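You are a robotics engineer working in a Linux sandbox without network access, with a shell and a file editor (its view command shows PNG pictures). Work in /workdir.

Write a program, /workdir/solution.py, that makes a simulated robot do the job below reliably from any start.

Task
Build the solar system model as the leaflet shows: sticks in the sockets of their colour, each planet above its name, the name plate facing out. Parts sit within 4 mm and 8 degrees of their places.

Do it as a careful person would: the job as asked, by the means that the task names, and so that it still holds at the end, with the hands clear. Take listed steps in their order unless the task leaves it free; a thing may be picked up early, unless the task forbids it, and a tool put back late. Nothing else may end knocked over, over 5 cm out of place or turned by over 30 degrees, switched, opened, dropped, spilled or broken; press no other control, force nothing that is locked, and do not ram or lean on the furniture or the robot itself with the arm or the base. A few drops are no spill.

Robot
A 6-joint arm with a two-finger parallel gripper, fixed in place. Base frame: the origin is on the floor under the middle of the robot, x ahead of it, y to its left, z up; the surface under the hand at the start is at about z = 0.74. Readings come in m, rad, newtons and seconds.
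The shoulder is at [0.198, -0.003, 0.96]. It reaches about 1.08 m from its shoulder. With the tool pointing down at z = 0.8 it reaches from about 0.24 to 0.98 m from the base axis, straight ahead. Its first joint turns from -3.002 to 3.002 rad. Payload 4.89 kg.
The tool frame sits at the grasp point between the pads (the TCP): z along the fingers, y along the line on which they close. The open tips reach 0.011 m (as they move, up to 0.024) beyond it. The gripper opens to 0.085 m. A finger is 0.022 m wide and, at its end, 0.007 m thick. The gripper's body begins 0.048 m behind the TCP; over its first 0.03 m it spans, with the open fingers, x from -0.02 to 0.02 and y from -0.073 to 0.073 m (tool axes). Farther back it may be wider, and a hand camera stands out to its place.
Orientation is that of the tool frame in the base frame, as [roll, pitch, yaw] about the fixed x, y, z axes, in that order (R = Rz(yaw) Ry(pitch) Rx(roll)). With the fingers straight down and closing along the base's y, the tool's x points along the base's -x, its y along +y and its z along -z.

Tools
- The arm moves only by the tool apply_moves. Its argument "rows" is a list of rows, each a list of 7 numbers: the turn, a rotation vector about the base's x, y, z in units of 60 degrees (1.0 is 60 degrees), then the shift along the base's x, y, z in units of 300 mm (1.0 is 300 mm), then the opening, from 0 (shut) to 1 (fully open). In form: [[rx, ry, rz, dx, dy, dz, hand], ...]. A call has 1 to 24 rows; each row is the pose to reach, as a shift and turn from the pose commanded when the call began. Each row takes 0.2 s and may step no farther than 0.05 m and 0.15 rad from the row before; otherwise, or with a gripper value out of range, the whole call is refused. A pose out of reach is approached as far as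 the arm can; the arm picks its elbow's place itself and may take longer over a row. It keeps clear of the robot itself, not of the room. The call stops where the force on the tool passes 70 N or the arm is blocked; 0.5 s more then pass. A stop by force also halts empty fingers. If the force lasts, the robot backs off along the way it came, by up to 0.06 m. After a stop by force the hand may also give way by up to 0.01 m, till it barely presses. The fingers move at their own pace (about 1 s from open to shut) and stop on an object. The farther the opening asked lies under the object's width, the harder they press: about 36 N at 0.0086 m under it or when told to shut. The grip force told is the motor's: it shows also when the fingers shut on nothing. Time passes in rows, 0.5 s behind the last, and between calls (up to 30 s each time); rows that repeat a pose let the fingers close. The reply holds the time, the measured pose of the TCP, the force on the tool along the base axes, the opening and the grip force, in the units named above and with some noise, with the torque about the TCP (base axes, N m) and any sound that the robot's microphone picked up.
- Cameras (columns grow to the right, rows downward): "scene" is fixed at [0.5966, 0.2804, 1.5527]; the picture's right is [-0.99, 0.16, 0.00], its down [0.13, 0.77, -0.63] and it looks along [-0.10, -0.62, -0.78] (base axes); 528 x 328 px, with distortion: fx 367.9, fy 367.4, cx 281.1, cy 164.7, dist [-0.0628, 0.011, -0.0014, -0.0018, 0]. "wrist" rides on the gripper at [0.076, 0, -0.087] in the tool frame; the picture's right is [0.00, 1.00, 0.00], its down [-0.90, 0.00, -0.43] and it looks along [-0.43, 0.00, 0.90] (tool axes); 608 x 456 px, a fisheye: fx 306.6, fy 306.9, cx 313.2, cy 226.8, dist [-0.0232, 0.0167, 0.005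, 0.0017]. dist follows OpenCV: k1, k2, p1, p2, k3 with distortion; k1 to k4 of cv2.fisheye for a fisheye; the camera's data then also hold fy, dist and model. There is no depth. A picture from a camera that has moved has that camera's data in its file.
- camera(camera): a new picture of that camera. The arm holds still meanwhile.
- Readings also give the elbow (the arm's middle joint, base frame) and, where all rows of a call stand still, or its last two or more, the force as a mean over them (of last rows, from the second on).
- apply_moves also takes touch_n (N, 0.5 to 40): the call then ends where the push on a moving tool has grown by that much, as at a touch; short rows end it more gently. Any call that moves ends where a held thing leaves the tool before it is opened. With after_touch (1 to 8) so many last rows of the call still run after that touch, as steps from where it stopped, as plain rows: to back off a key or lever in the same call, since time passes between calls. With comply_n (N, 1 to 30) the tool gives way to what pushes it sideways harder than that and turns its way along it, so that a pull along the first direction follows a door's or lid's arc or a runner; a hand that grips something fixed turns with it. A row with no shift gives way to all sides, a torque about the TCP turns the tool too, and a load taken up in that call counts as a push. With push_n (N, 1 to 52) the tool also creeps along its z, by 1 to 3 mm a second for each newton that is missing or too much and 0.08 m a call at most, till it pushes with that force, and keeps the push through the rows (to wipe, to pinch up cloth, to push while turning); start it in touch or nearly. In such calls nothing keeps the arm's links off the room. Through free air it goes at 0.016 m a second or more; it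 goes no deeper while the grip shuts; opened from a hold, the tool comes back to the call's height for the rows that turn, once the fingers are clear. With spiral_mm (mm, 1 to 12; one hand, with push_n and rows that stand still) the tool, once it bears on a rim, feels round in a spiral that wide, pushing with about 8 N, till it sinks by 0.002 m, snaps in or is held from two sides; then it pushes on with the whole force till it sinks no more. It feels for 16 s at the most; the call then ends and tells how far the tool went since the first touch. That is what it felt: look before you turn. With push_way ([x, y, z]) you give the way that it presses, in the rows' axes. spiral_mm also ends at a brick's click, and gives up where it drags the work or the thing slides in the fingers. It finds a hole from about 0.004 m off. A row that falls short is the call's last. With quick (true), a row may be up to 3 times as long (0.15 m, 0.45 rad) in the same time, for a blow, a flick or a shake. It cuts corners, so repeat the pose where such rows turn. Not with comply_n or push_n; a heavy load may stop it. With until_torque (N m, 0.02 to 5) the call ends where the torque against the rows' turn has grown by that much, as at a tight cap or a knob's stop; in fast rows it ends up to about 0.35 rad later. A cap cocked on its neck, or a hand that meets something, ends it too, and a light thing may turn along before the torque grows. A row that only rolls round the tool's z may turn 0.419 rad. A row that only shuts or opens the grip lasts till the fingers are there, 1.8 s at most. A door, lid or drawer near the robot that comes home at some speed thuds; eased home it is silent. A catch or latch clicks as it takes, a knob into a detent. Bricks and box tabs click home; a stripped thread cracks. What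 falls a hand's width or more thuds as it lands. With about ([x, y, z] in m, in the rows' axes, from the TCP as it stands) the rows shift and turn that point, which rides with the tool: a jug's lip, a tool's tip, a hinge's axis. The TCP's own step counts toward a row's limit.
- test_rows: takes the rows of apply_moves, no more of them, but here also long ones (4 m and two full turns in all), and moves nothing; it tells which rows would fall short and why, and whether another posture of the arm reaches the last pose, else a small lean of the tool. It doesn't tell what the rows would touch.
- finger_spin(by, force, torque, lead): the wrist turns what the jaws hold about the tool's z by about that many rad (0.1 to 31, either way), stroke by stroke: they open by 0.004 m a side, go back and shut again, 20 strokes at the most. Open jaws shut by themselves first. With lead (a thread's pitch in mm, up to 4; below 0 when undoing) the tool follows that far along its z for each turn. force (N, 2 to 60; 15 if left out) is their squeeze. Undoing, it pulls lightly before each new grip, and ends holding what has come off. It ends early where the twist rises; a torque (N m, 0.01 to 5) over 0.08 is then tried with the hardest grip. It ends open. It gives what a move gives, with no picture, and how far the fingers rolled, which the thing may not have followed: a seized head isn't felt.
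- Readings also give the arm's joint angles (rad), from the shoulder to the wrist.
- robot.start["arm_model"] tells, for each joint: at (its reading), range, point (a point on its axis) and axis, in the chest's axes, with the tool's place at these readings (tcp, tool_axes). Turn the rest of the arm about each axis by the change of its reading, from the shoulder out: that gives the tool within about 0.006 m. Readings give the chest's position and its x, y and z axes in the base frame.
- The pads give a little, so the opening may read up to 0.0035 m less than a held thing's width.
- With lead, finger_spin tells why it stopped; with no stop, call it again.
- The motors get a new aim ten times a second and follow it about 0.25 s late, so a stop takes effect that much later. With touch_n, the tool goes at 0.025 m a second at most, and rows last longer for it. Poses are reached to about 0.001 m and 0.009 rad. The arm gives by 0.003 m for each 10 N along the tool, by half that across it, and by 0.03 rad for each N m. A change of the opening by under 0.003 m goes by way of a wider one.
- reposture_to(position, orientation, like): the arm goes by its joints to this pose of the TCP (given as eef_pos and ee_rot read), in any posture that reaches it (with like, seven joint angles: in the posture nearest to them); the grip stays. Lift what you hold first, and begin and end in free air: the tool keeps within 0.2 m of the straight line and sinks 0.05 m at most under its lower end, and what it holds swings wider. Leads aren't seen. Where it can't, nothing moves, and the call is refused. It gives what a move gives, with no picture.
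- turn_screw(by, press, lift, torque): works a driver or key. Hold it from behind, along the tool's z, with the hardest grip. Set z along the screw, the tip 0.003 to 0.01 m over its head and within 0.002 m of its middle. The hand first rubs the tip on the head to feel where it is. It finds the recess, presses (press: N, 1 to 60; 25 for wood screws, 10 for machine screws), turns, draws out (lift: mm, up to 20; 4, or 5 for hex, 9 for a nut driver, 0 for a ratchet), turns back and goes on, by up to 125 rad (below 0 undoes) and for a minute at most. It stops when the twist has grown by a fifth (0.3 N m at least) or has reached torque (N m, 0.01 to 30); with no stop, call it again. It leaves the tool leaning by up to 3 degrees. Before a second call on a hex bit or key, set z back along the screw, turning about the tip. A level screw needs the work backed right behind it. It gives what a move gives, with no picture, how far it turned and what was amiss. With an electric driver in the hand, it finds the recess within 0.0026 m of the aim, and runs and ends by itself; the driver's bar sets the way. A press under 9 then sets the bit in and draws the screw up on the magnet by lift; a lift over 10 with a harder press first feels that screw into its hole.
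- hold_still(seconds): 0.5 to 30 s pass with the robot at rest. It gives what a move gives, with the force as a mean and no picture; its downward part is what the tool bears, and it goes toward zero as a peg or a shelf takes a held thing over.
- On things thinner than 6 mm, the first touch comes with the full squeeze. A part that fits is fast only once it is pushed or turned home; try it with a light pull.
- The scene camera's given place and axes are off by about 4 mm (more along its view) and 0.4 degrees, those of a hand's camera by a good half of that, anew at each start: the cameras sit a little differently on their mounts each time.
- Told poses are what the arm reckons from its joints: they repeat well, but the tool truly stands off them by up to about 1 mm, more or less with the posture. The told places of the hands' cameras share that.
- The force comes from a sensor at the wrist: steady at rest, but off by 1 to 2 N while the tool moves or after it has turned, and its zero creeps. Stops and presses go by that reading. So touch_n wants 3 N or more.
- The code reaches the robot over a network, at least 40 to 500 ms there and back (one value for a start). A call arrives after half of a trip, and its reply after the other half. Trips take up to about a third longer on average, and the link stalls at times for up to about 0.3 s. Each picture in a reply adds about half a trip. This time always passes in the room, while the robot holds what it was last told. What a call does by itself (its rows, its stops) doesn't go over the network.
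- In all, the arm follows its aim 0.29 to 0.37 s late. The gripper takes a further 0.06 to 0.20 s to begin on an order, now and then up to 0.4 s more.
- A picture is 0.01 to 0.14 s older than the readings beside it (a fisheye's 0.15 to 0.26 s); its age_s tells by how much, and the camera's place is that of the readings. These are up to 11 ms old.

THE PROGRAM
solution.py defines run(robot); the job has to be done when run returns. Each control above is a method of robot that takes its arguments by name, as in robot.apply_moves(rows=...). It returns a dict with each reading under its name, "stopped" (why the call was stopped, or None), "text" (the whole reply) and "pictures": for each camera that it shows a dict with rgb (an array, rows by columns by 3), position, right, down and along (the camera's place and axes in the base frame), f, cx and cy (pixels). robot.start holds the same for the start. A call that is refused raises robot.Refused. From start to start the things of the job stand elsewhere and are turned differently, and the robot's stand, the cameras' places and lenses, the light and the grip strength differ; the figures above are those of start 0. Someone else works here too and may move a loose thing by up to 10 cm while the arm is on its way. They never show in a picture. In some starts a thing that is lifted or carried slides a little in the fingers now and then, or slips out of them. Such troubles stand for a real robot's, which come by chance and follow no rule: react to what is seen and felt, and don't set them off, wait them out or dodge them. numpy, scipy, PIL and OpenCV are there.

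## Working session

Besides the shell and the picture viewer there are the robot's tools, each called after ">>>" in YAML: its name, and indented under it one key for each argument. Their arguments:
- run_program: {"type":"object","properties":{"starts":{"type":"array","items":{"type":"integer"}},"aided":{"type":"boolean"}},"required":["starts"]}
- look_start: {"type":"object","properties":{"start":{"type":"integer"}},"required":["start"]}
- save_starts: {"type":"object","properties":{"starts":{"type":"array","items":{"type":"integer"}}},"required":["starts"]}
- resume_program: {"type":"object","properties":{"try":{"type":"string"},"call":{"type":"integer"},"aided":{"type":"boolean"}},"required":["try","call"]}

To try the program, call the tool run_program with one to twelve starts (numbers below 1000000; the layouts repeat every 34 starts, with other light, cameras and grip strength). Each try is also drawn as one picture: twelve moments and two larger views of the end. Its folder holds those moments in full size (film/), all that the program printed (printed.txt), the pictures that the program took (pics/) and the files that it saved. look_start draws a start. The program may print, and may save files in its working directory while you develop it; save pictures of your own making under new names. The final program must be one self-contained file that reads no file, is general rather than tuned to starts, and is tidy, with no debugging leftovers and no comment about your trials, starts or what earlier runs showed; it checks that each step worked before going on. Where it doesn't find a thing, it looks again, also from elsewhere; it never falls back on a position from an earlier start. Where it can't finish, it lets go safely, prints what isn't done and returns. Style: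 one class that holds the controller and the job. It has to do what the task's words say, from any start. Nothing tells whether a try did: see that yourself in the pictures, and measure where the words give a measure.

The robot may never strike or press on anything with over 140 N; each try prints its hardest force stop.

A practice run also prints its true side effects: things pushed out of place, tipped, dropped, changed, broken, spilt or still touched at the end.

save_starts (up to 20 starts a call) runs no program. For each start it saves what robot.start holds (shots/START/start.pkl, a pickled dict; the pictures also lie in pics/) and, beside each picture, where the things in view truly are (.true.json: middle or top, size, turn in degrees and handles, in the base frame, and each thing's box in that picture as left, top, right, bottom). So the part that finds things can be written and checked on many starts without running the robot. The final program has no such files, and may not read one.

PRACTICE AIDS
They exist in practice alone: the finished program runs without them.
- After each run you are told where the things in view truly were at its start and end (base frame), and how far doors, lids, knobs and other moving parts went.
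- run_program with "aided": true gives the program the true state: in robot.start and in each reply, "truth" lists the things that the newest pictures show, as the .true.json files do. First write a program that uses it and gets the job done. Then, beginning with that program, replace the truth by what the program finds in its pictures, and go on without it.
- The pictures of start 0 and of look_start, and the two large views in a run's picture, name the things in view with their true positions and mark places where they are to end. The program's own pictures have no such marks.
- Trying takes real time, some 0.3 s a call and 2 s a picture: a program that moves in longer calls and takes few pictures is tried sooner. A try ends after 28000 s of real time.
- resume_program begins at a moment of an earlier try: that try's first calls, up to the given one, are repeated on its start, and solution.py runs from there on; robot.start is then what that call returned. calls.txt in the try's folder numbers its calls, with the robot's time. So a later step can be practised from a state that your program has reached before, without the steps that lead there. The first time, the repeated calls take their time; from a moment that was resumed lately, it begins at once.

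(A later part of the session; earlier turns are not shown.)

```bash
cd /workdir && cat src/00_head.py src/10_geom.py src/20_world.py
```

```text
"""Builds the solar system model in the order of its leaflet.

The hand camera finds the things on the table by colour and measures them by fitting their known
outlines to its pictures. Grips and routes are chosen against a simple model of the table top.
Every part is measured again in the hand, lowered until it is felt to sit, and looked at afterwards.
Lengths are in metres and angles in radians, unless a line says otherwise.
"""
import heapq
from itertools import islice, product
from types import SimpleNamespace as Bag

import cv2
import numpy as np
from scipy import ndimage
from scipy.spatial.transform import Rotation

UP = np.array([0.0, 0.0, 1.0])
TABLE_Z, BOARD_Z, DISC_Z, RIM_Z, SOCKET_FLOOR_Z, SLOT_Z = 0.740, 0.748, 0.756, 0.778, 0.758, 0.768
OVERVIEW_Z = 1.07
TIME_LIMIT = 5400
FULL_GAP, PAD_HALF = 0.085, 0.011
PITCHES = np.radians(np.arange(-60, 36, 5))
CAMERA = np.array([0.076, 0.0, -0.087])
TRIALS = np.array([(0, 0), (2, 0), (-2, 0), (0, 2), (0, -2), (4, 0), (-4, 0)]) / 1000

# Colours as (log red/green, log blue/green), measured from the colour of the table top.
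TABLE_TINT = (-0.04, -0.10)
COLOURS = dict(
    table=(0.0, 0.0), wood=(0.24, -0.26), navy=(-0.01, 0.39), paper=(0.06, 0.01), cloth=(-0.45, 0.30),
    red=(0.98, -0.06), yellow=(0.22, -1.35), green=(-0.52, -0.55), blue=(-0.34, 0.68), white=(0.07, 0.01),
    grey=(0.075, 0.02), cream=(0.13, -0.18), ocean=(-0.55, 0.57), rust=(0.99, -0.23), brown=(0.43, -0.39),
    gold=(0.21, -0.80), teal=(-0.64, 0.04), purple=(0.26, 0.82), orange=(0.58, -1.08), ivory=(0.12, -0.08),
    land=(-0.58, -0.40), sand=(0.20, -0.18))
VIVID = 0.9
SECOND_SHADE = dict(white="ivory", ocean="land", brown="sand")

# The base, in its own frame: name -> (orbit radius, bearing in degrees, colour of socket and stick).
SOCKETS = dict(
    Mercury=(0.054, 247.5, "red"), Mars=(0.080, 292.5, "red"), Venus=(0.062, 22.5, "yellow"),
    Earth=(0.070, 157.5, "yellow"), Jupiter=(0.090, 67.5, "green"), Saturn=(0.099, 202.5, "green"),
    Uranus=(0.108, 337.5, "blue"), Neptune=(0.117, 112.5, "blue"), Sun=(0.0, 0.0, "white"))
DISC_RADIUS, SLOT_Y = 0.135, -0.116

# The parts. Sticks: colour -> (radius, length). Balls: name -> (colour, radius, depth of the hole).
STICKS = dict(red=(0.004, 0.05), yellow=(0.004, 0.07), green=(0.004, 0.09), blue=(0.004, 0.11), white=(0.006, 0.13))
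BALLS = dict(
    Mercury=("grey", 0.011, 0.012), Mars=("rust", 0.0125, 0.012), Venus=("cream", 0.014, 0.012),
    Earth=("ocean", 0.015, 0.012), Jupiter=("brown", 0.024, 0.012), Saturn=("gold", 0.019, 0.012),
    Uranus=("teal", 0.0175, 0.012), Neptune=("purple", 0.017, 0.012), Sun=("orange", 0.028, 0.017))
BANDED = ("Venus", "Jupiter", "Saturn", "Uranus", "Neptune")
STICK_BEVEL, FLAT_RADIUS, COLLAR_RADIUS, COLLAR_DROP = 0.0006, 0.0062, 0.0227, 0.0045
RING_OUTER, RING_INNER, RING_THICKNESS = 0.0297, 0.0197, 0.005
PLATE = np.array([0.070, 0.005, 0.034])

# The other things on the table, each in its own frame.
SIZES = dict(table=(1.2, 0.8), rack=(0.20, 0.22), tray=(0.24, 0.30), bin=(0.215, 0.272))
CUPS = [("green", -0.075, 0.025), ("yellow", -0.025, 0.025), ("blue", 0.025, 0.025), ("red", 0.075, 0.025),
        ("yellow", -0.075, -0.03), ("blue", -0.025, -0.03), ("red", 0.025, -0.03), ("green", 0.075, -0.03),
        ("white", 0.0, 0.08)]
PEGS = [(x, y) for x in (-0.08, 0.0, 0.08) for y in (-0.055, 0.0245, 0.11)]
CUP_Z, PEG_Z, HOLDER_Y, HOLDER_Z, PEDESTAL_Y, BIN_Z = 0.766, 0.768, -0.085, 0.760, -0.113, 0.83
LEAFLET_WIDTH, LEAFLET_HEIGHT, LEAFLET_LEAN = 0.42, 0.30, 0.524


def run(robot):
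    ModelBuilder(robot).build()


class ModelBuilder:
    """The controller and the job."""

    def __init__(self, robot):
        self.robot = robot
        self.reading = robot.start
        self.opening = min(robot.start["finger_gap"], FULL_GAP)
        self.arm = self.arm_lengths(robot.start)
        self.mount = np.zeros(6)
        self.tint = np.array(TABLE_TINT, np.float32)
        self.shapes = {name: self.thing_spheres(name) for name in ("table", "base", "rack", "tray", "leaflet", "bin")}
        self.things = {}
        self.parts = []
        self.held = None

    # ------------------------------------------------------------------ geometry

    @staticmethod
    def altered(bag, **changes):
        return Bag(**{**vars(bag), **changes})

    @staticmethod
    def unit(v):
        v = np.asarray(v, float)
        return v / (np.linalg.norm(v, axis=-1, keepdims=True) + 1e-12)

    @staticmethod
    def wrap(angle):
        return (angle + np.pi) % (2 * np.pi) - np.pi

    @staticmethod
    def spin(angle):
        c, s = np.cos(angle), np.sin(angle)
        return np.array([[c, -s, 0], [s, c, 0], [0, 0, 1.0]])

    @staticmethod
    def turn(vector):
        return cv2.Rodrigues(np.asarray(vector, float))[0]

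    @staticmethod
    def turn_vector(matrix):
        return Rotation.from_matrix(matrix).as_rotvec()

    def swing(self, a, b):
        """The least rotation that takes direction a to direction b."""
        axis = np.cross(a, b)
        if np.linalg.norm(axis) < 1e-9:
            axis = np.cross(a, [0.6, 0.8, 0.0]) * 1e-3 * (np.dot(a, b) < 0)
        return self.turn(self.unit(axis) * np.arccos(np.clip(np.dot(a, b), -1, 1)))

    def downward(self, heading, pitch=0.0):
        """Tool axes with the camera facing the heading and the fingers raised that way by pitch."""
        c, s = np.cos(pitch), np.sin(pitch)
        return self.spin(heading) @ np.array([[-c, 0, s], [0, 1, 0], [-s, 0, -c]])

    def place_in(self, pose, points):
        """Points given in the frame of a thing at pose (x, y, yaw, rise), in the base frame."""
        return np.asarray(points, float) @ self.spin(pose[2]).T + [pose[0], pose[1], pose[3]]

    def local(self, name, points):
        pose = self.things[name]
        return (np.asarray(points, float) - [pose[0], pose[1], pose[3]]) @ self.spin(pose[2])

    @staticmethod
    def socket_spot(name, z):
        radius, bearing, _ = SOCKETS[name]
        return np.array([radius * np.cos(np.radians(bearing)), radius * np.sin(np.radians(bearing)), z])

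    @staticmethod
    def corners(width, depth, z, y=0.0):
        return np.array([[a * width / 2, y + b * depth / 2, z] for a, b in ((-1, -1), (1, -1), (1, 1), (-1, 1))])

    @staticmethod
    def leaflet_spots(across, up):
        across, up = np.broadcast_arrays(across, up)
        spots = [across, up * np.sin(LEAFLET_LEAN), TABLE_Z + 0.004 + up * np.cos(LEAFLET_LEAN)]
        return np.stack(spots, -1).reshape(-1, 3)

    # Outlines are rows of (point, tangent, weight) and run counter-clockwise as the camera sees them.

    def arc(self, centre, axis, radius, count, toward=None, half=np.pi):
        u = np.asarray((0.31, 0.9, 0.3) if toward is None else toward, float)
        u = self.unit(u - axis * (u @ axis))
        v = np.array([axis[1] * u[2] - axis[2] * u[1], axis[2] * u[0] - axis[0] * u[2], axis[0] * u[1] - axis[1] * u[0]])
        a = half * ((2 * np.arange(count)[:, None] + 1) / count - 1)
        return np.hstack([centre + radius * (np.cos(a) * u + np.sin(a) * v), np.cos(a) * v - np.sin(a) * u,
                          np.ones((count, 1))])

    def line(self, a, b, count):
        t = np.linspace(0.08, 0.92, count)[:, None]
        return np.hstack([a + t * (b - a), np.tile(np.append(self.unit(b - a), 1.0), (count, 1))])

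    def polygon(self, corners, count):
        return np.vstack([self.line(a, b, count) for a, b in zip(corners, np.roll(corners, -1, 0))])

    def ball_outline(self, centre, radius, eye, count=48):
        ratio = radius / np.linalg.norm(eye - centre)
        axis = self.unit(eye - centre)
        return self.arc(centre + axis * radius * ratio, axis, radius * np.sqrt(1 - ratio ** 2), count)

    def rod_outline(self, foot, top, radius, eye, count=12, ends=(True, True)):
        axis = self.unit(top - foot)
        front = self.unit(eye - foot - axis * ((eye - foot) @ axis))
        side = np.cross(axis, front) * radius
        pieces = [self.line(foot + side, top + side, count), self.line(top - side, foot - side, count)]
        for end, out, wanted in ((foot, -axis, ends[0]), (top, axis, ends[1])):
            if wanted:
                sign = 1.0 if (eye - end) @ out > 0 else -1.0
                pieces.append(self.arc(end, sign * out, radius, 8, -sign * front, 1.1))
        return np.vstack(pieces)


    def box_outline(self, centre, axes, size, sides):
        """The outline of a box whose faces on these sides (signs along its axes) are turned to the camera."""
        corners = np.array([(1, 1, -1), (1, -1, -1), (1, -1, 1), (-1, -1, 1), (-1, 1, 1), (-1, 1, -1)]) * sides * size / 2
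        return self.polygon(centre + corners[::-int(np.prod(sides))] @ axes.T, 10)
    # ------------------------------------------------------------------ what is in the way

    @staticmethod
    def finger_reach(gap):
        """How far the finger tips reach beyond the TCP at this gap."""
        return np.sqrt(0.0575 ** 2 - (gap / 2 - 0.0057) ** 2) - 0.033

    def hand_boxes(self, gap):
        """The hand as rounded boxes in the tool frame: rows of (low corner, high corner, rounding)."""
        y, z = gap / 2, self.finger_reach(gap)
        finger = np.array([
            [-0.011, y, z - 0.012, 0.011, y + 0.0075, z, 0],
            [-0.011, y, z - 0.038, 0.011, y + 0.015, z - 0.012, 0],
            [-0.0195, y, z - 0.058, 0.0195, y + 0.033, z - 0.038, 0],
            [-0.0195, 0, z - 0.075, 0.0195, min(y + 0.05, 0.075), z - 0.058, 0]])
        other = finger[:, [0, 4, 2, 3, 1, 5, 6]] * [1, -1, 1, 1, -1, 1, 1]
        body = [[-0.02, -0.074, -0.097, 0.02, 0.074, z - 0.075, 0],
                [-0.055, -0.022, -0.11, 0.04, 0.022, -0.072, 0],
                [0.04, -0.01, -0.118, 0.08, 0.01, -0.092, 0],
                [0.074, -0.008, -0.105, 0.093, 0.008, -0.086, 0.009],
                [0, 0, -0.26, 0, 0, -0.11, 0.043]]
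        return np.vstack([finger, other, body])

    @staticmethod
    def chain(a, b, radius, spacing=None):
        a, b = np.asarray(a, float), np.asarray(b, float)
        count = int(np.linalg.norm(b - a) / (spacing or radius)) + 2
        return np.column_stack([np.linspace(a, b, count), np.full(count, radius)])

    def loop(self, corners, radius, spacing=None):
        return np.vstack([self.chain(a, b, radius, spacing) for a, b in zip(corners, np.roll(corners, -1, 0))])

    def hoop(self, centre, axis, radius, thickness, count):
        return np.column_stack([self.arc(np.asarray(centre, float), axis, radius, count)[:, :3], np.full(count, thickness)])

    def thing_spheres(self, name):
        """A thing on the table as spheres (x, y, z, radius) in its own frame."""
        if name == "base":
            spheres = [self.hoop([0, 0, DISC_Z - 0.008], UP, DISC_RADIUS - 0.007, 0.008, 130),
                       self.loop(self.corners(0.074, 0.009, SLOT_Z - 0.004, SLOT_Y), 0.004)]
            for socket in SOCKETS:
                radius = 0.009 if socket == "Sun" else 0.006
                spheres += [self.hoop(self.socket_spot(socket, RIM_Z - d), UP, radius, 0.0033, 10) for d in (0.003, 0.009, 0.016)]
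        elif name == "rack":
            spheres = [self.loop(self.corners(0.192, 0.212, BOARD_Z - 0.004), 0.004),
                       self.loop(self.corners(0.076, 0.009, HOLDER_Z - 0.004, HOLDER_Y), 0.004)]
            for colour, x, y in CUPS:
                spheres += [self.hoop([x, y, CUP_Z - d], UP, STICKS[colour][0] + 0.002, 0.0033, 10) for d in (0.003, 0.01)]
        elif name == "tray":
            spheres = [self.loop(self.corners(0.232, 0.292, BOARD_Z - 0.004), 0.004),
                       self.hoop([0, PEDESTAL_Y, BOARD_Z + 0.004], UP, 0.019, 0.004, 30),
                       self.hoop([0, PEDESTAL_Y, BOARD_Z + 0.009], UP, 0.013, 0.005, 16)]
            spheres += [self.chain([x, y, BOARD_Z], [x, y, PEG_Z - 0.003], 0.0038) for x, y in PEGS]
        elif name == "bin":
            width, depth = SIZES["bin"]
            spheres = [self.loop(self.corners(width - 0.008, depth - 0.008, z), 0.007, 0.009)
                       for z in np.arange(BIN_Z - 0.004, TABLE_Z, -0.014)]
            spheres += [self.chain([x, -0.09, BIN_Z - 0.01], [x, 0.09, BIN_Z - 0.01], 0.035) for x in (-0.06, 0, 0.06)]
        elif name == "leaflet":
            across = np.linspace(-0.5, 0.5, 44) * (LEAFLET_WIDTH - 0.006)
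            sheet = self.leaflet_spots(across, np.linspace(0, LEAFLET_HEIGHT, 32)[:, None]) + [0, 0.007, -0.003]
            spheres = [np.column_stack([sheet, np.full(len(sheet), 0.009)])]
        else:
            spheres = [np.empty((0, 4))]
        return np.vstack(spheres)

    def part_spheres(self, part):
        centre, (along, _, axis) = part.centre, part.axes.T
        if part.kind == "stick":
            half = axis * (part.half - part.radius / 2)
            return self.chain(centre - half, centre + half, part.radius * 1.08)
        if part.kind == "ring":
            return self.hoop(centre, axis, RING_OUTER - 0.003, 0.0035, 48)
        if part.kind == "plate":
            rim = self.corners(PLATE[0] - 0.004, PLATE[2] - 0.004, 0)[:, :2] @ [along, axis]
            return self.loop(centre + rim, 0.003)
        return np.array([[*centre, COLLAR_RADIUS if part.name == "Saturn" else part.radius]])

    def obstacles(self, *left_out):
        """All that is known to stand on the table, but for the things and parts named, as spheres."""
        spheres = [np.empty((0, 4))]
        for name, pose in self.things.items():
            if name not in left_out:
                own = self.shapes[name]
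                spheres.append(np.column_stack([self.place_in(pose, own[:, :3]), own[:, 3]]))
        for part in self.parts:
            if part.centre is not None and part.name not in left_out and not self.is_held(part):
                spheres.append(self.part_spheres(part))
        return np.vstack(spheres)

    def inside(self, name, points):
        """How far within a thing's footprint the points lie."""
        spots = self.local(name, points)[..., :2]
        if name == "base":
            return DISC_RADIUS - np.linalg.norm(spots, axis=-1)
        if name == "leaflet":
            return ([LEAFLET_WIDTH / 2, 0.095] - np.abs(spots - [0, 0.095])).min(-1)
        return (np.array(SIZES[name]) / 2 - np.abs(spots)).min(-1)

    def ground(self, points):
        """The height of the surface under the points."""
        height = np.full(np.shape(points)[:-1], TABLE_Z)
        for name, z in (("leaflet", TABLE_Z + 0.003), ("rack", BOARD_Z), ("tray", BOARD_Z), ("base", DISC_Z)):
            if name in self.things:
                height = np.where(self.inside(name, points) > 0, z, height)
        return height

    @staticmethod
    def clearance(position, axes, boxes, spheres, limit=0.04):
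        """The least distance between the boxes, carried at this pose, and the spheres."""
        spots = (spheres[:, :3] - position) @ axes
        pad = boxes[:, 6:] + limit
        near = ((spots + spheres[:, 3:] > (boxes[:, :3] - pad).min(0))
                & (spots - spheres[:, 3:] < (boxes[:, 3:6] + pad).max(0))).all(1)
        if not near.any():
            return limit
        spots = spots[near, None]
        out = np.maximum(boxes[:, :3] - spots, spots - boxes[:, 3:6])
        distance = np.linalg.norm(np.maximum(out, 0), axis=2) + np.minimum(out.max(2), 0)
        return min(limit, (distance - boxes[:, 6] - spheres[near, 3:]).min())

    def headroom(self, position, axes, boxes):
        """The least height of the boxes, carried at this pose, over the surfaces under them."""
        picks = np.array([[a, b, c] for a in (0, 3) for b in (1, 4) for c in (2, 5)])
        spots = position + boxes[:, picks] @ axes.T
        return (spots[..., 2] - boxes[:, 6:] - self.ground(spots)).min()
```

```bash
cd /workdir && cat src/30_motion.py src/40_vision.py
```

```text
    # ------------------------------------------------------------------ the arm

    @property
    def position(self):
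        return np.array(self.reading["eef_pos"], float)

    @property
    def axes(self):
        return Rotation.from_euler("xyz", self.reading["ee_rot"]).as_matrix()

    @staticmethod
    def arm_lengths(start):
        model = start["arm_model"]
        points, tcp = np.array(model["point"]), np.array(model["tcp"])
        across, tool = np.array(model["axis"][1]), np.array(model["axis"][6])

        def span(a, b):
            return np.linalg.norm(np.cross(a - b, across))

        hand = (tcp - points[5]) @ tool
        return Bag(hub=points[0] + start["chest position"], upper=span(points[3], points[1]),
                   fore=span(points[4], points[3]), wrist=span(tcp - hand * tool, points[4]), hand=hand,
                   offset=(tcp - hand * tool - points[0]) @ across, limits=np.array(model["range"])[[0, 1, 3, 4, 5, 6]])

    def posture(self, position, axes):
        """The elbow-up joint angles for a pose and spheres along the wrist and forearm; None if out of reach."""
        arm, tool = self.arm, axes[:, 2]
        wrist = position - arm.hand * tool - arm.hub
        radius = np.hypot(*wrist[:2])
        if radius < arm.offset + 0.01:
            return None
        swivel = np.arctan2(wrist[1], wrist[0]) - np.arcsin(arm.offset / radius)
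        out, across, _ = self.spin(swivel).T
        link = self.unit(np.cross(tool, across))
        knuckle = wrist - arm.wrist * link
        reach, rise = knuckle @ out, knuckle[2]
        bend = (reach ** 2 + rise ** 2 - arm.upper ** 2 - arm.fore ** 2) / (2 * arm.upper * arm.fore)
        if abs(bend) >= 1:
            return None
        elbow = np.arccos(bend)
        shoulder = np.arctan2(reach, rise) - np.arctan2(arm.fore * np.sin(elbow), arm.upper + arm.fore * bend)
        joints = np.array([swivel, shoulder, elbow, shoulder + elbow + np.arctan2(link[2], link @ out),
                           np.arccos(tool @ across), np.arctan2(np.cross(axes[:, 0], link) @ tool, -link @ axes[:, 0])])
        if (joints < arm.limits[:, 0] + 0.08).any() or (joints > arm.limits[:, 1] - 0.08).any():
            return None
        forearm_end = knuckle - arm.offset * across
        elbow_spot = arm.upper * (np.sin(shoulder) * out + np.cos(shoulder) * UP)
        spots = [wrist, wrist - 0.03 * tool, knuckle, knuckle - 0.03 * link, knuckle - arm.offset / 2 * across,
                 forearm_end - 0.02 * across, *np.linspace(forearm_end, elbow_spot, 7)]
        return Bag(joints=joints, heading=swivel - joints[5], links=arm.hub + spots)

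    @staticmethod
    def link_clearance(posture, spheres):
        tall = spheres[spheres[:, 2] > posture.links[:, 2].min() - 0.15]
        distance = np.linalg.norm(posture.links[:, None] - tall[:, :3], axis=2) - tall[:, 3]
        return min(distance.min(initial=1.0), posture.links[:, 2].min() - DISC_Z) - 0.055

    def lean_and_heading(self, position, axes):
        """An orientation as a lean from straight down and a heading that counts the wrist's winding."""
        lean = self.swing(-UP, axes[:, 2])
        forward = -lean.T @ axes[:, 0]
        heading = np.arctan2(forward[1], forward[0])
        posture = self.posture(position, axes)
        joints = self.reading["joint angles"]
        wound = posture.heading if posture else joints[0] - joints[6]
        return self.turn_vector(lean), wound + self.wrap(heading - wound)

    def crossing(self, start, goal, step):
        """Poses from one pose to another, straight where that keeps away from the robot's stand."""
        (lean0, heading0), (lean1, heading1) = self.lean_and_heading(*start), self.lean_and_heading(*goal)
        angle = np.linalg.norm(lean1 - lean0) + abs(heading1 - heading0)
        count = int(max(np.linalg.norm(goal[0] - start[0]) / step, angle / 0.135)) + 1
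        hub = self.arm.hub[:2]
        least = min(0.36, np.linalg.norm(start[0][:2] - hub), np.linalg.norm(goal[0][:2] - hub))
        poses = []
        for t in np.arange(1, count + 1) / count:
            position = start[0] + t * (goal[0] - start[0])
            position[:2] = hub + (position[:2] - hub) * max(1, least / np.linalg.norm(position[:2] - hub))
            axes = self.turn(lean0 + t * (lean1 - lean0)) @ self.downward(heading0 + t * (heading1 - heading0))
            poses.append((position, axes))
        return poses

    @staticmethod
    def straight(start, goal, axes, step):
        count = int(np.linalg.norm(goal - start) / step) + 1
        return [(start + (goal - start) * k / count, axes) for k in range(1, count + 1)]

    def route(self, start, goal, boxes, spheres, step=0.04, margin=0.02):
        """The poses up, across and down, at the least height that keeps clear; None if the arm cannot follow."""
        for height in np.arange(max(start[0][2], goal[0][2]), 1.25, 0.02):
            over = [np.append(pose[0][:2], height) for pose in (start, goal)]
            poses = self.crossing((over[0], start[1]), (over[1], goal[1]), step)
            if any(self.clearance(*pose, boxes, spheres) < margin or self.headroom(*pose, boxes) < margin for pose in poses):
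                continue
            postures = [self.posture(*pose) for pose in poses]
            if None in postures:
                return None
            if all(self.link_clearance(posture, spheres) > 0.01 for posture in postures):
                rise = self.straight(start[0], over[0], start[1], step) if height > start[0][2] + 0.002 else []
                sink = self.straight(over[1], goal[0], goal[1], step) if height > goal[0][2] else []
                return rise, poses, sink
        return None

    def rows(self, poses, origin):
        """The poses as rows for the robot; a turn goes on growing past half a circle."""
        rows, last = [], np.zeros(3)
        for position, axes in poses:
            turn = self.turn_vector(axes @ origin[1].T)
            last = min(turn, turn - 2 * np.pi * self.unit(turn), key=lambda way: np.linalg.norm(way - last))
            rows.append(np.array([*last / np.radians(60), *(position - origin[0]) / 0.3, self.opening / FULL_GAP]).tolist())
        return rows

    def reachable(self, poses):
        """Asks the robot whether it can follow these poses from where it stands."""
        picked = [poses[k] for k in np.linspace(0, len(poses) - 1, min(24, len(poses))).round().astype(int)]
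        try:
            return "fall short" not in self.robot.test_rows(rows=self.rows(picked, (self.position, self.axes)))["text"]
        except self.robot.Refused:
            return False

    def follow(self, poses, rest=0, **options):
        """Moves through the poses, then rests for so many rows. Tells whether it got through."""
        origin = (self.position, self.axes)
        poses = list(poses) + [poses[-1]] * rest
        for first in range(0, len(poses), 24):
            batch = poses[first:first + 24]
            self.reading = self.robot.apply_moves(rows=self.rows(batch, origin), **options)
            if self.reading["stopped"] or "out of reach" in self.reading["text"]:
                return False
            origin = batch[-1]
        return True

    def slide(self, position, axes=None, step=0.02, rest=0, **options):
        """A short straight move."""
        axes = self.axes if axes is None else axes
        change = self.turn_vector(axes @ self.axes.T)
        count = int(max(np.linalg.norm(position - self.position) / step, np.linalg.norm(change) / 0.1)) + 1
        poses = [(self.position + t * (position - self.position), self.turn(t * change) @ self.axes)
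                 for t in np.arange(1, count + 1) / count]
        return self.follow(poses, rest, **options)

    def set_opening(self, gap):
        self.opening = float(np.clip(gap, 0, FULL_GAP))
        self.follow([(self.position, self.axes)])

    def carried_boxes(self, held):
        """The hand with what it holds."""
        if held is None:
            return self.hand_boxes(self.opening)
        spheres = self.part_spheres(self.altered(held.part, centre=held.centre, axes=held.axes))
        spheres = spheres[np.linspace(0, len(spheres) - 1, min(len(spheres), 16)).round().astype(int)]
        return np.vstack([self.hand_boxes(held.width), spheres[:, [0, 1, 2, 0, 1, 2, 3]]])

    def travel(self, position, axes, gap=FULL_GAP, onward=0.0):
        """Goes to a pose over all that is in the way, if the arm can also go on down from there by so much.

        An empty hand opens to the gap on the way across."""
        boxes, step = self.carried_boxes(self.held), 0.025
        if self.held is None:
            boxes, step = np.vstack([boxes, self.hand_boxes(gap)[:8]]), 0.04
        legs = self.route((self.position, self.axes), (position, axes), boxes, self.obstacles(), step)
        if legs is None or not self.reachable([*legs[0], *legs[1], *legs[2], (position - onward * UP, axes)]):
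            return False
        rise, across, sink = legs
        if self.held is None and gap != self.opening:
            if rise and not self.follow(rise):
                return False
            rise, across, self.opening = [], across + across[-1:] * (5 - len(across)), gap
        return self.follow(rise + across + sink, rest=2)

    def room(self, option, spheres):
        """How much room the hand and arm have at an option's pose and on the way straight up from it."""
        position, axes = option.position, option.axes
        posture = self.posture(position, axes)
        if posture is None or self.inside("table", position + axes @ CAMERA) < -0.18:
            return -1.0
        room = self.link_clearance(posture, spheres)
        for rise in (0, 0.015, 0.035, 0.06, 0.09, 0.12):
            if room > 0:
                room = min(room, self.clearance(position + rise * UP, axes, option.boxes, spheres))
        return room

    def ranked(self, options, spheres, least=0.001, ample=0.012):
        """The options (Bags of position, axes, gap, boxes and cost) that have room, the best first."""
        heading = self.lean_and_heading(self.position, self.axes)[1]
        queue = [(option.cost, number, False, option) for number, option in enumerate(options)]
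        heapq.heapify(queue)
        while queue:
            cost, number, rated, option = heapq.heappop(queue)
            if rated:
                yield option
                continue
            option.room = self.room(option, spheres)
            if option.room > least:
                cost += 3 * max(0.0, 1 - option.room / ample) ** 2
                cost += 0.08 * abs(self.lean_and_heading(option.position, option.axes)[1] - heading)
                heapq.heappush(queue, (cost, number, True, option))

    def go_over(self, options, rise):
        """Goes to so high over the first of the options that the arm can reach, and gives that option."""
        holding = self.held is not None
        for _, option in zip(range(20), options):
            if self.travel(option.position + rise * UP, option.axes, option.gap, rise):
                return option
            if holding and not self.still_holding():
                break
        return None
    # ------------------------------------------------------------------ pictures

    def look(self, camera="wrist"):
        return self.make_view(self.robot.camera(camera=camera)["pictures"][camera], camera == "wrist")

    def make_view(self, picture, on_hand):
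        rgb = picture["rgb"].astype(np.float32)
        logs = np.log(cv2.GaussianBlur(rgb, (0, 0), 1.0) + 6)
        view = Bag(lens=picture, on_hand=on_hand, tool=(self.position, self.axes), maps={},
                   sharp=cv2.GaussianBlur(rgb, (0, 0), 0.6), chroma=logs[..., [0, 2]] - logs[..., [1]], light=logs.mean(2),
                   free=np.zeros(rgb.shape[:2], np.float32))
        view.free[3:-3, 3:-3] = 1
        view.grain = np.median(np.linalg.norm(np.diff(view.sharp[60:260:2, 150:450], axis=1), axis=2))
        if on_hand:
            self.mask_hand(view, self.reading["finger_gap"])
        return view

    def mask_hand(self, view, gap):
        """Marks the fingers, the palm and the dark corners as telling nothing."""
        y, z = gap / 2, self.finger_reach(gap)
        pad = [(0.011, y, z), (0.011, y + 0.008, z), (0.011, y + 0.015, z - 0.013), (0.011, y + 0.015, z - 0.04), (0.011, y, z - 0.04)]
        links = [(0.0195, y + 0.001, z - 0.04), (0.0195, y + 0.032, z - 0.042), (0.0195, 0.075, -0.06),
                 (0.0195, 0.075, -0.09), (0.0195, 0.007, -0.08)]
        palm = [(0.021, 0.0, -0.053), (0.021, 0.025, -0.053), (0.03, 0.04, -0.075), (0.03, 0.04, -0.1), (0.03, 0.0, -0.1)]
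        for shape in (pad, links, palm):
            for side in (1, -1):
                spots = np.vstack([np.array(shape) * [face, side, 1] for face in (1, -1)])
                pixels = self.project(view, view.tool[0] + spots @ view.tool[1].T)
                cv2.fillConvexPoly(view.free, cv2.convexHull(pixels.round().astype(np.int32)), 0)
        rows, columns = np.indices(view.free.shape)
        view.free[np.hypot(columns - view.lens["cx"], rows - view.lens["cy"]) > 1.03 * view.lens["f"]] = 0

    def camera_pose(self, view, mount=None):
        """The camera's place and axes, with the hand camera's mounting error taken out."""
        lens = view.lens
        eye, frame = np.array(lens["position"], float), np.array([lens["right"], lens["down"], lens["along"]], float).T
        if not view.on_hand:
            return eye, frame
        mount, tool = self.mount if mount is None else mount, view.tool[1]
        return eye + tool @ mount[:3], self.turn(tool @ mount[3:]) @ frame

    def project(self, view, points, mount=None):
        eye, frame = self.camera_pose(view, mount)
        x, y, z = np.moveaxis((points - eye) @ frame, -1, 0)
        lens, k = view.lens, view.lens["dist"]
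        if lens["model"] == "fisheye":
            radius = np.hypot(x, y) + 1e-12
            angle = np.arctan2(radius, z)
            square = angle * angle
            scale = angle * (1 + square * (k[0] + square * (k[1] + square * (k[2] + square * k[3])))) / radius
            u, v = x * scale, y * scale
        else:
            x, y = x / np.maximum(z, 1e-3), y / np.maximum(z, 1e-3)
            square = np.minimum(x * x + y * y, 2.0)
            scale = 1 + square * (k[0] + square * (k[1] + square * k[4]))
            u = x * scale + 2 * k[2] * x * y + k[3] * (square + 2 * x * x)
            v = y * scale + 2 * k[3] * x * y + k[2] * (square + 2 * y * y)
        return np.stack([lens["f"] * u + lens["cx"], lens["fy"] * v + lens["cy"]], -1)

    @staticmethod
    def sample(image, pixels, method=cv2.INTER_LINEAR):
        """The image's values at pixels of shape (n, 2) or (n, m, 2); 0 outside it."""
        grid = np.clip(pixels, -10, 5000).astype(np.float32)
        values = cv2.remap(image, grid if grid.ndim == 3 else grid[None], None, method)
        return values if grid.ndim == 3 else values[0]

    def likeness(self, view, colour):
        """How much each pixel looks like the colour, from 0 to 1. "foreign" is any colour but those of the surfaces."""
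        if colour not in view.maps:
            chroma = view.chroma - self.tint

            def bell(name, along=0.25, across=0.13):
                wanted = np.array(COLOURS[name], np.float32)
                size = np.linalg.norm(wanted)
                u, v = wanted / size if size else (1.0, 0.0)
                paler, aside = size - chroma[..., 0] * u - chroma[..., 1] * v, chroma[..., 1] * u - chroma[..., 0] * v
                if size > VIVID:
                    paler = np.maximum(paler, -0.35 * paler)
                return np.exp(-0.5 * ((paler / (0.028 + along * size)) ** 2 + (aside / (0.028 + across * size)) ** 2))

            surfaces = [name for name in ("table", "wood", "navy") if name != colour]
            if colour == "foreign":
                like = np.prod([(1 - bell(name, 0.15, 0.06)) ** 2 for name in surfaces], axis=0)
            else:
                like = np.maximum(bell(colour), bell(SECOND_SHADE.get(colour, colour)))
                like = like * np.prod([1 - bell(name, 0.06, 0.02) for name in surfaces], axis=0)
            view.maps[colour] = like.astype(np.float32)
        return view.maps[colour]

    def evidence(self, views, colour, points):
        """The likeness at points of shape (n, m, 3), over the views that show them; near views count most."""
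        total, weights = 0.0, 1e-3
        for view in views:
            pixels = self.project(view, points)
            weight = self.sample(view.free, pixels) / ((points - self.camera_pose(view)[0]) ** 2).sum(-1)
            total, weights = total + weight * self.sample(self.likeness(view, colour), pixels), weights + weight
        return (total / weights).astype(np.float32)

    @staticmethod
    def plane(centre, count, step, z):
        offsets = np.arange(-count, count + 1) * step
        x, y = np.meshgrid(centre[0] + offsets, centre[1] + offsets, indexing="ij")
        return np.stack([x, y, np.full_like(x, z)], -1)

    def search(self, views, marks, centre, span, yaws, step, wanted=1, allowed=None):
        """Slides a pattern over the table. Marks are (colour, weight, points).

        Gives the best few (pose, score). With allowed, a test of places, heights count from the ground."""
        count = int(span / step)
        border = int(max(np.hypot(*spots[:, :2].T).max() for _, _, spots in marks) / step) + 2
        dots = [((colour, round(z / 0.004) * 0.004), weight / len(spots), (x, y)) for colour, weight, spots in marks for x, y, z in spots]
        layers = {}
        for colour, z in {dot[0] for dot in dots}:
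            points = self.plane(centre, 2 * (count + border), step / 2, z)
            points[..., 2] += self.ground(points) if allowed else 0
            layers[colour, z] = cv2.GaussianBlur(self.evidence(views, colour, points), (0, 0), 1.0)[::2, ::2].copy()
        places, size = self.plane(centre, count, step, TABLE_Z), 2 * count + 1
        best, best_yaw = np.full((size, size), -9.0), np.zeros((size, size))
        for yaw in yaws:
            cells = np.round([dot[2] for dot in dots] @ self.spin(yaw)[:2, :2].T / step).astype(int) + border
            score = sum(weight * layers[layer][i:i + size, j:j + size] for (layer, weight, _), (i, j) in zip(dots, cells))
            best_yaw[score > best] = yaw
            best = np.maximum(best, score)
        if allowed:
            best[~allowed(places)] = -9
        found = []
        for _ in range(wanted):
            cell = np.unravel_index(best.argmax(), best.shape)
            found.append((np.array([*places[cell][:2], best_yaw[cell], 0.0]), best[cell]))
            best[np.linalg.norm(places - places[cell], axis=2) < 0.025] = -9
        return found

    @staticmethod
    def in_sight(eye, points, spheres):
        """Which of the points can be seen from the eye past the spheres."""
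        rays, spots = points - eye, spheres[:, :3] - eye
        lengths = np.linalg.norm(rays, axis=1, keepdims=True)
        along = (rays / lengths) @ spots.T
        hit = ((spots ** 2).sum(1) - along ** 2 < spheres[:, 3] ** 2) & (along > 0) & (along < lengths)
        return ~hit.any(1)

    def find_edges(self, view, outline, colour, reach, mount, spheres):
        """For each point of an outline, the best edge within so many pixels along its normal.

        Rows of (pixel, normal, visible, found, how much more the inside has the colour than the outside)."""
        pixels = self.project(view, outline[:, :3], mount)
        tangent = self.unit(self.project(view, outline[:, :3] + 1e-4 * outline[:, 3:6], mount) - pixels)
        normal = np.column_stack([-tangent[:, 1], tangent[:, 0]])
        steps = np.arange(-np.ceil(reach) - 1, np.ceil(reach) + 1.1, 0.5)
        strip = pixels[:, None] + steps[:, None] * normal[:, None]
        profile = self.sample(view.sharp, strip, cv2.INTER_CUBIC)
        slope = np.linalg.norm(profile[:, 2:] - profile[:, :-2], axis=-1)
        steps, strip = steps[1:-1], strip[:, 1:-1]
        merit = np.sqrt(slope) * np.exp(-0.3 * (steps / reach) ** 2)
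        contrast = np.zeros_like(merit)
        if colour:
            like, shift = self.likeness(view, colour), 2.2 * normal[:, None]
            contrast = self.sample(like, strip - shift) - self.sample(like, strip + shift)
            merit *= 0.15 + np.clip(contrast, 0, 1)
        peak = (slope[:, 1:-1] >= slope[:, :-2]) & (slope[:, 1:-1] >= slope[:, 2:])
        rows, best = np.arange(len(pixels)), 1 + np.argmax(merit[:, 1:-1] * peak, 1)
        before, at, after = (slope[rows, best + k] for k in (-1, 0, 1))
        offset = steps[best] + 0.25 * np.clip((before - after) / np.minimum(before - 2 * at + after, -1e-6), -1, 1)
        shown = outline[:, 6] * (np.minimum(*(self.sample(view.free, pixels + k * normal) for k in (-2.5, 2.5))) > 0.9)
        if spheres is not None:
            shown *= self.in_sight(self.camera_pose(view)[0], outline[:, :3], spheres)
        found = shown * peak.any(1) * np.clip(at / view.grain - 1.2, 0, 1)
        return np.column_stack([pixels + offset[:, None] * normal, normal, shown, found, contrast[:, len(steps) // 2]])

    def fit(self, views, shape, guess, spread, reach, spheres=None, with_mount=False):
        """Fits shape(values, eye) -> [(outline, colour)] to the edges in the views, past the spheres.

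        The guess may be off by about reach. With with_mount, the last six values are the camera's mounting
        error. Gives the values, the share of the visible outline that lies on edges, and its colour contrast."""
        guess, spread = np.array(guess, float), np.array(spread, float)
        values = guess.copy()

        def outlines(x):
            mount = x[-6:] if with_mount else None
            return [(view, shape(x, self.camera_pose(view, mount)[0]), mount) for view in views]

        def misses(x):
            pixels = np.vstack([self.project(view, np.vstack([outline[:, :3] for outline, _ in pieces]), mount)
                                for view, pieces, mount in outlines(x)])
            return ((pixels - edges[:, :2]) * edges[:, 2:4]).sum(1)

        for share in (1, 0.7, 0.45, 0.25, 0.1, 0):
            edges, scales = [], []
            for view, pieces, mount in outlines(values):
                distance = np.linalg.norm(pieces[0][0][:, :3].mean(0) - self.camera_pose(view)[0])
                pixels = 2 + share * min(reach * view.lens["f"] / distance, 30)
                for outline, colour in pieces:
                    edges.append(self.find_edges(view, outline, colour, pixels, mount, spheres))
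                    scales.append(np.full(len(outline), 0.2 * pixels))
            edges, scales = np.vstack(edges), np.concatenate(scales)
            miss = misses(values)
            slopes = [(misses(values + nudge) - miss) * 100 for nudge in np.diag(spread) / 100]
            swelling = np.full(len(miss), 0.3)
            slopes, change = np.column_stack([*slopes, swelling]), np.zeros(len(values) + 1)
            for _ in range(8):
                weights = edges[:, 5] / (1 + ((miss + slopes @ change) / scales) ** 2)
                change = -np.linalg.solve(slopes.T @ (slopes * weights[:, None]) + np.eye(len(change)),
                                          slopes.T @ (weights * miss) + np.append((values - guess) / spread, 0))
            values = values + change[:-1] * spread
        hits, visible = edges[:, 5] * (np.abs(miss + slopes @ change) < 0.8), max(edges[:, 4].sum(), 12)
        return Bag(values=values, share=hits.sum() / visible, contrast=edges[:, 4] @ edges[:, 6] / visible)
```

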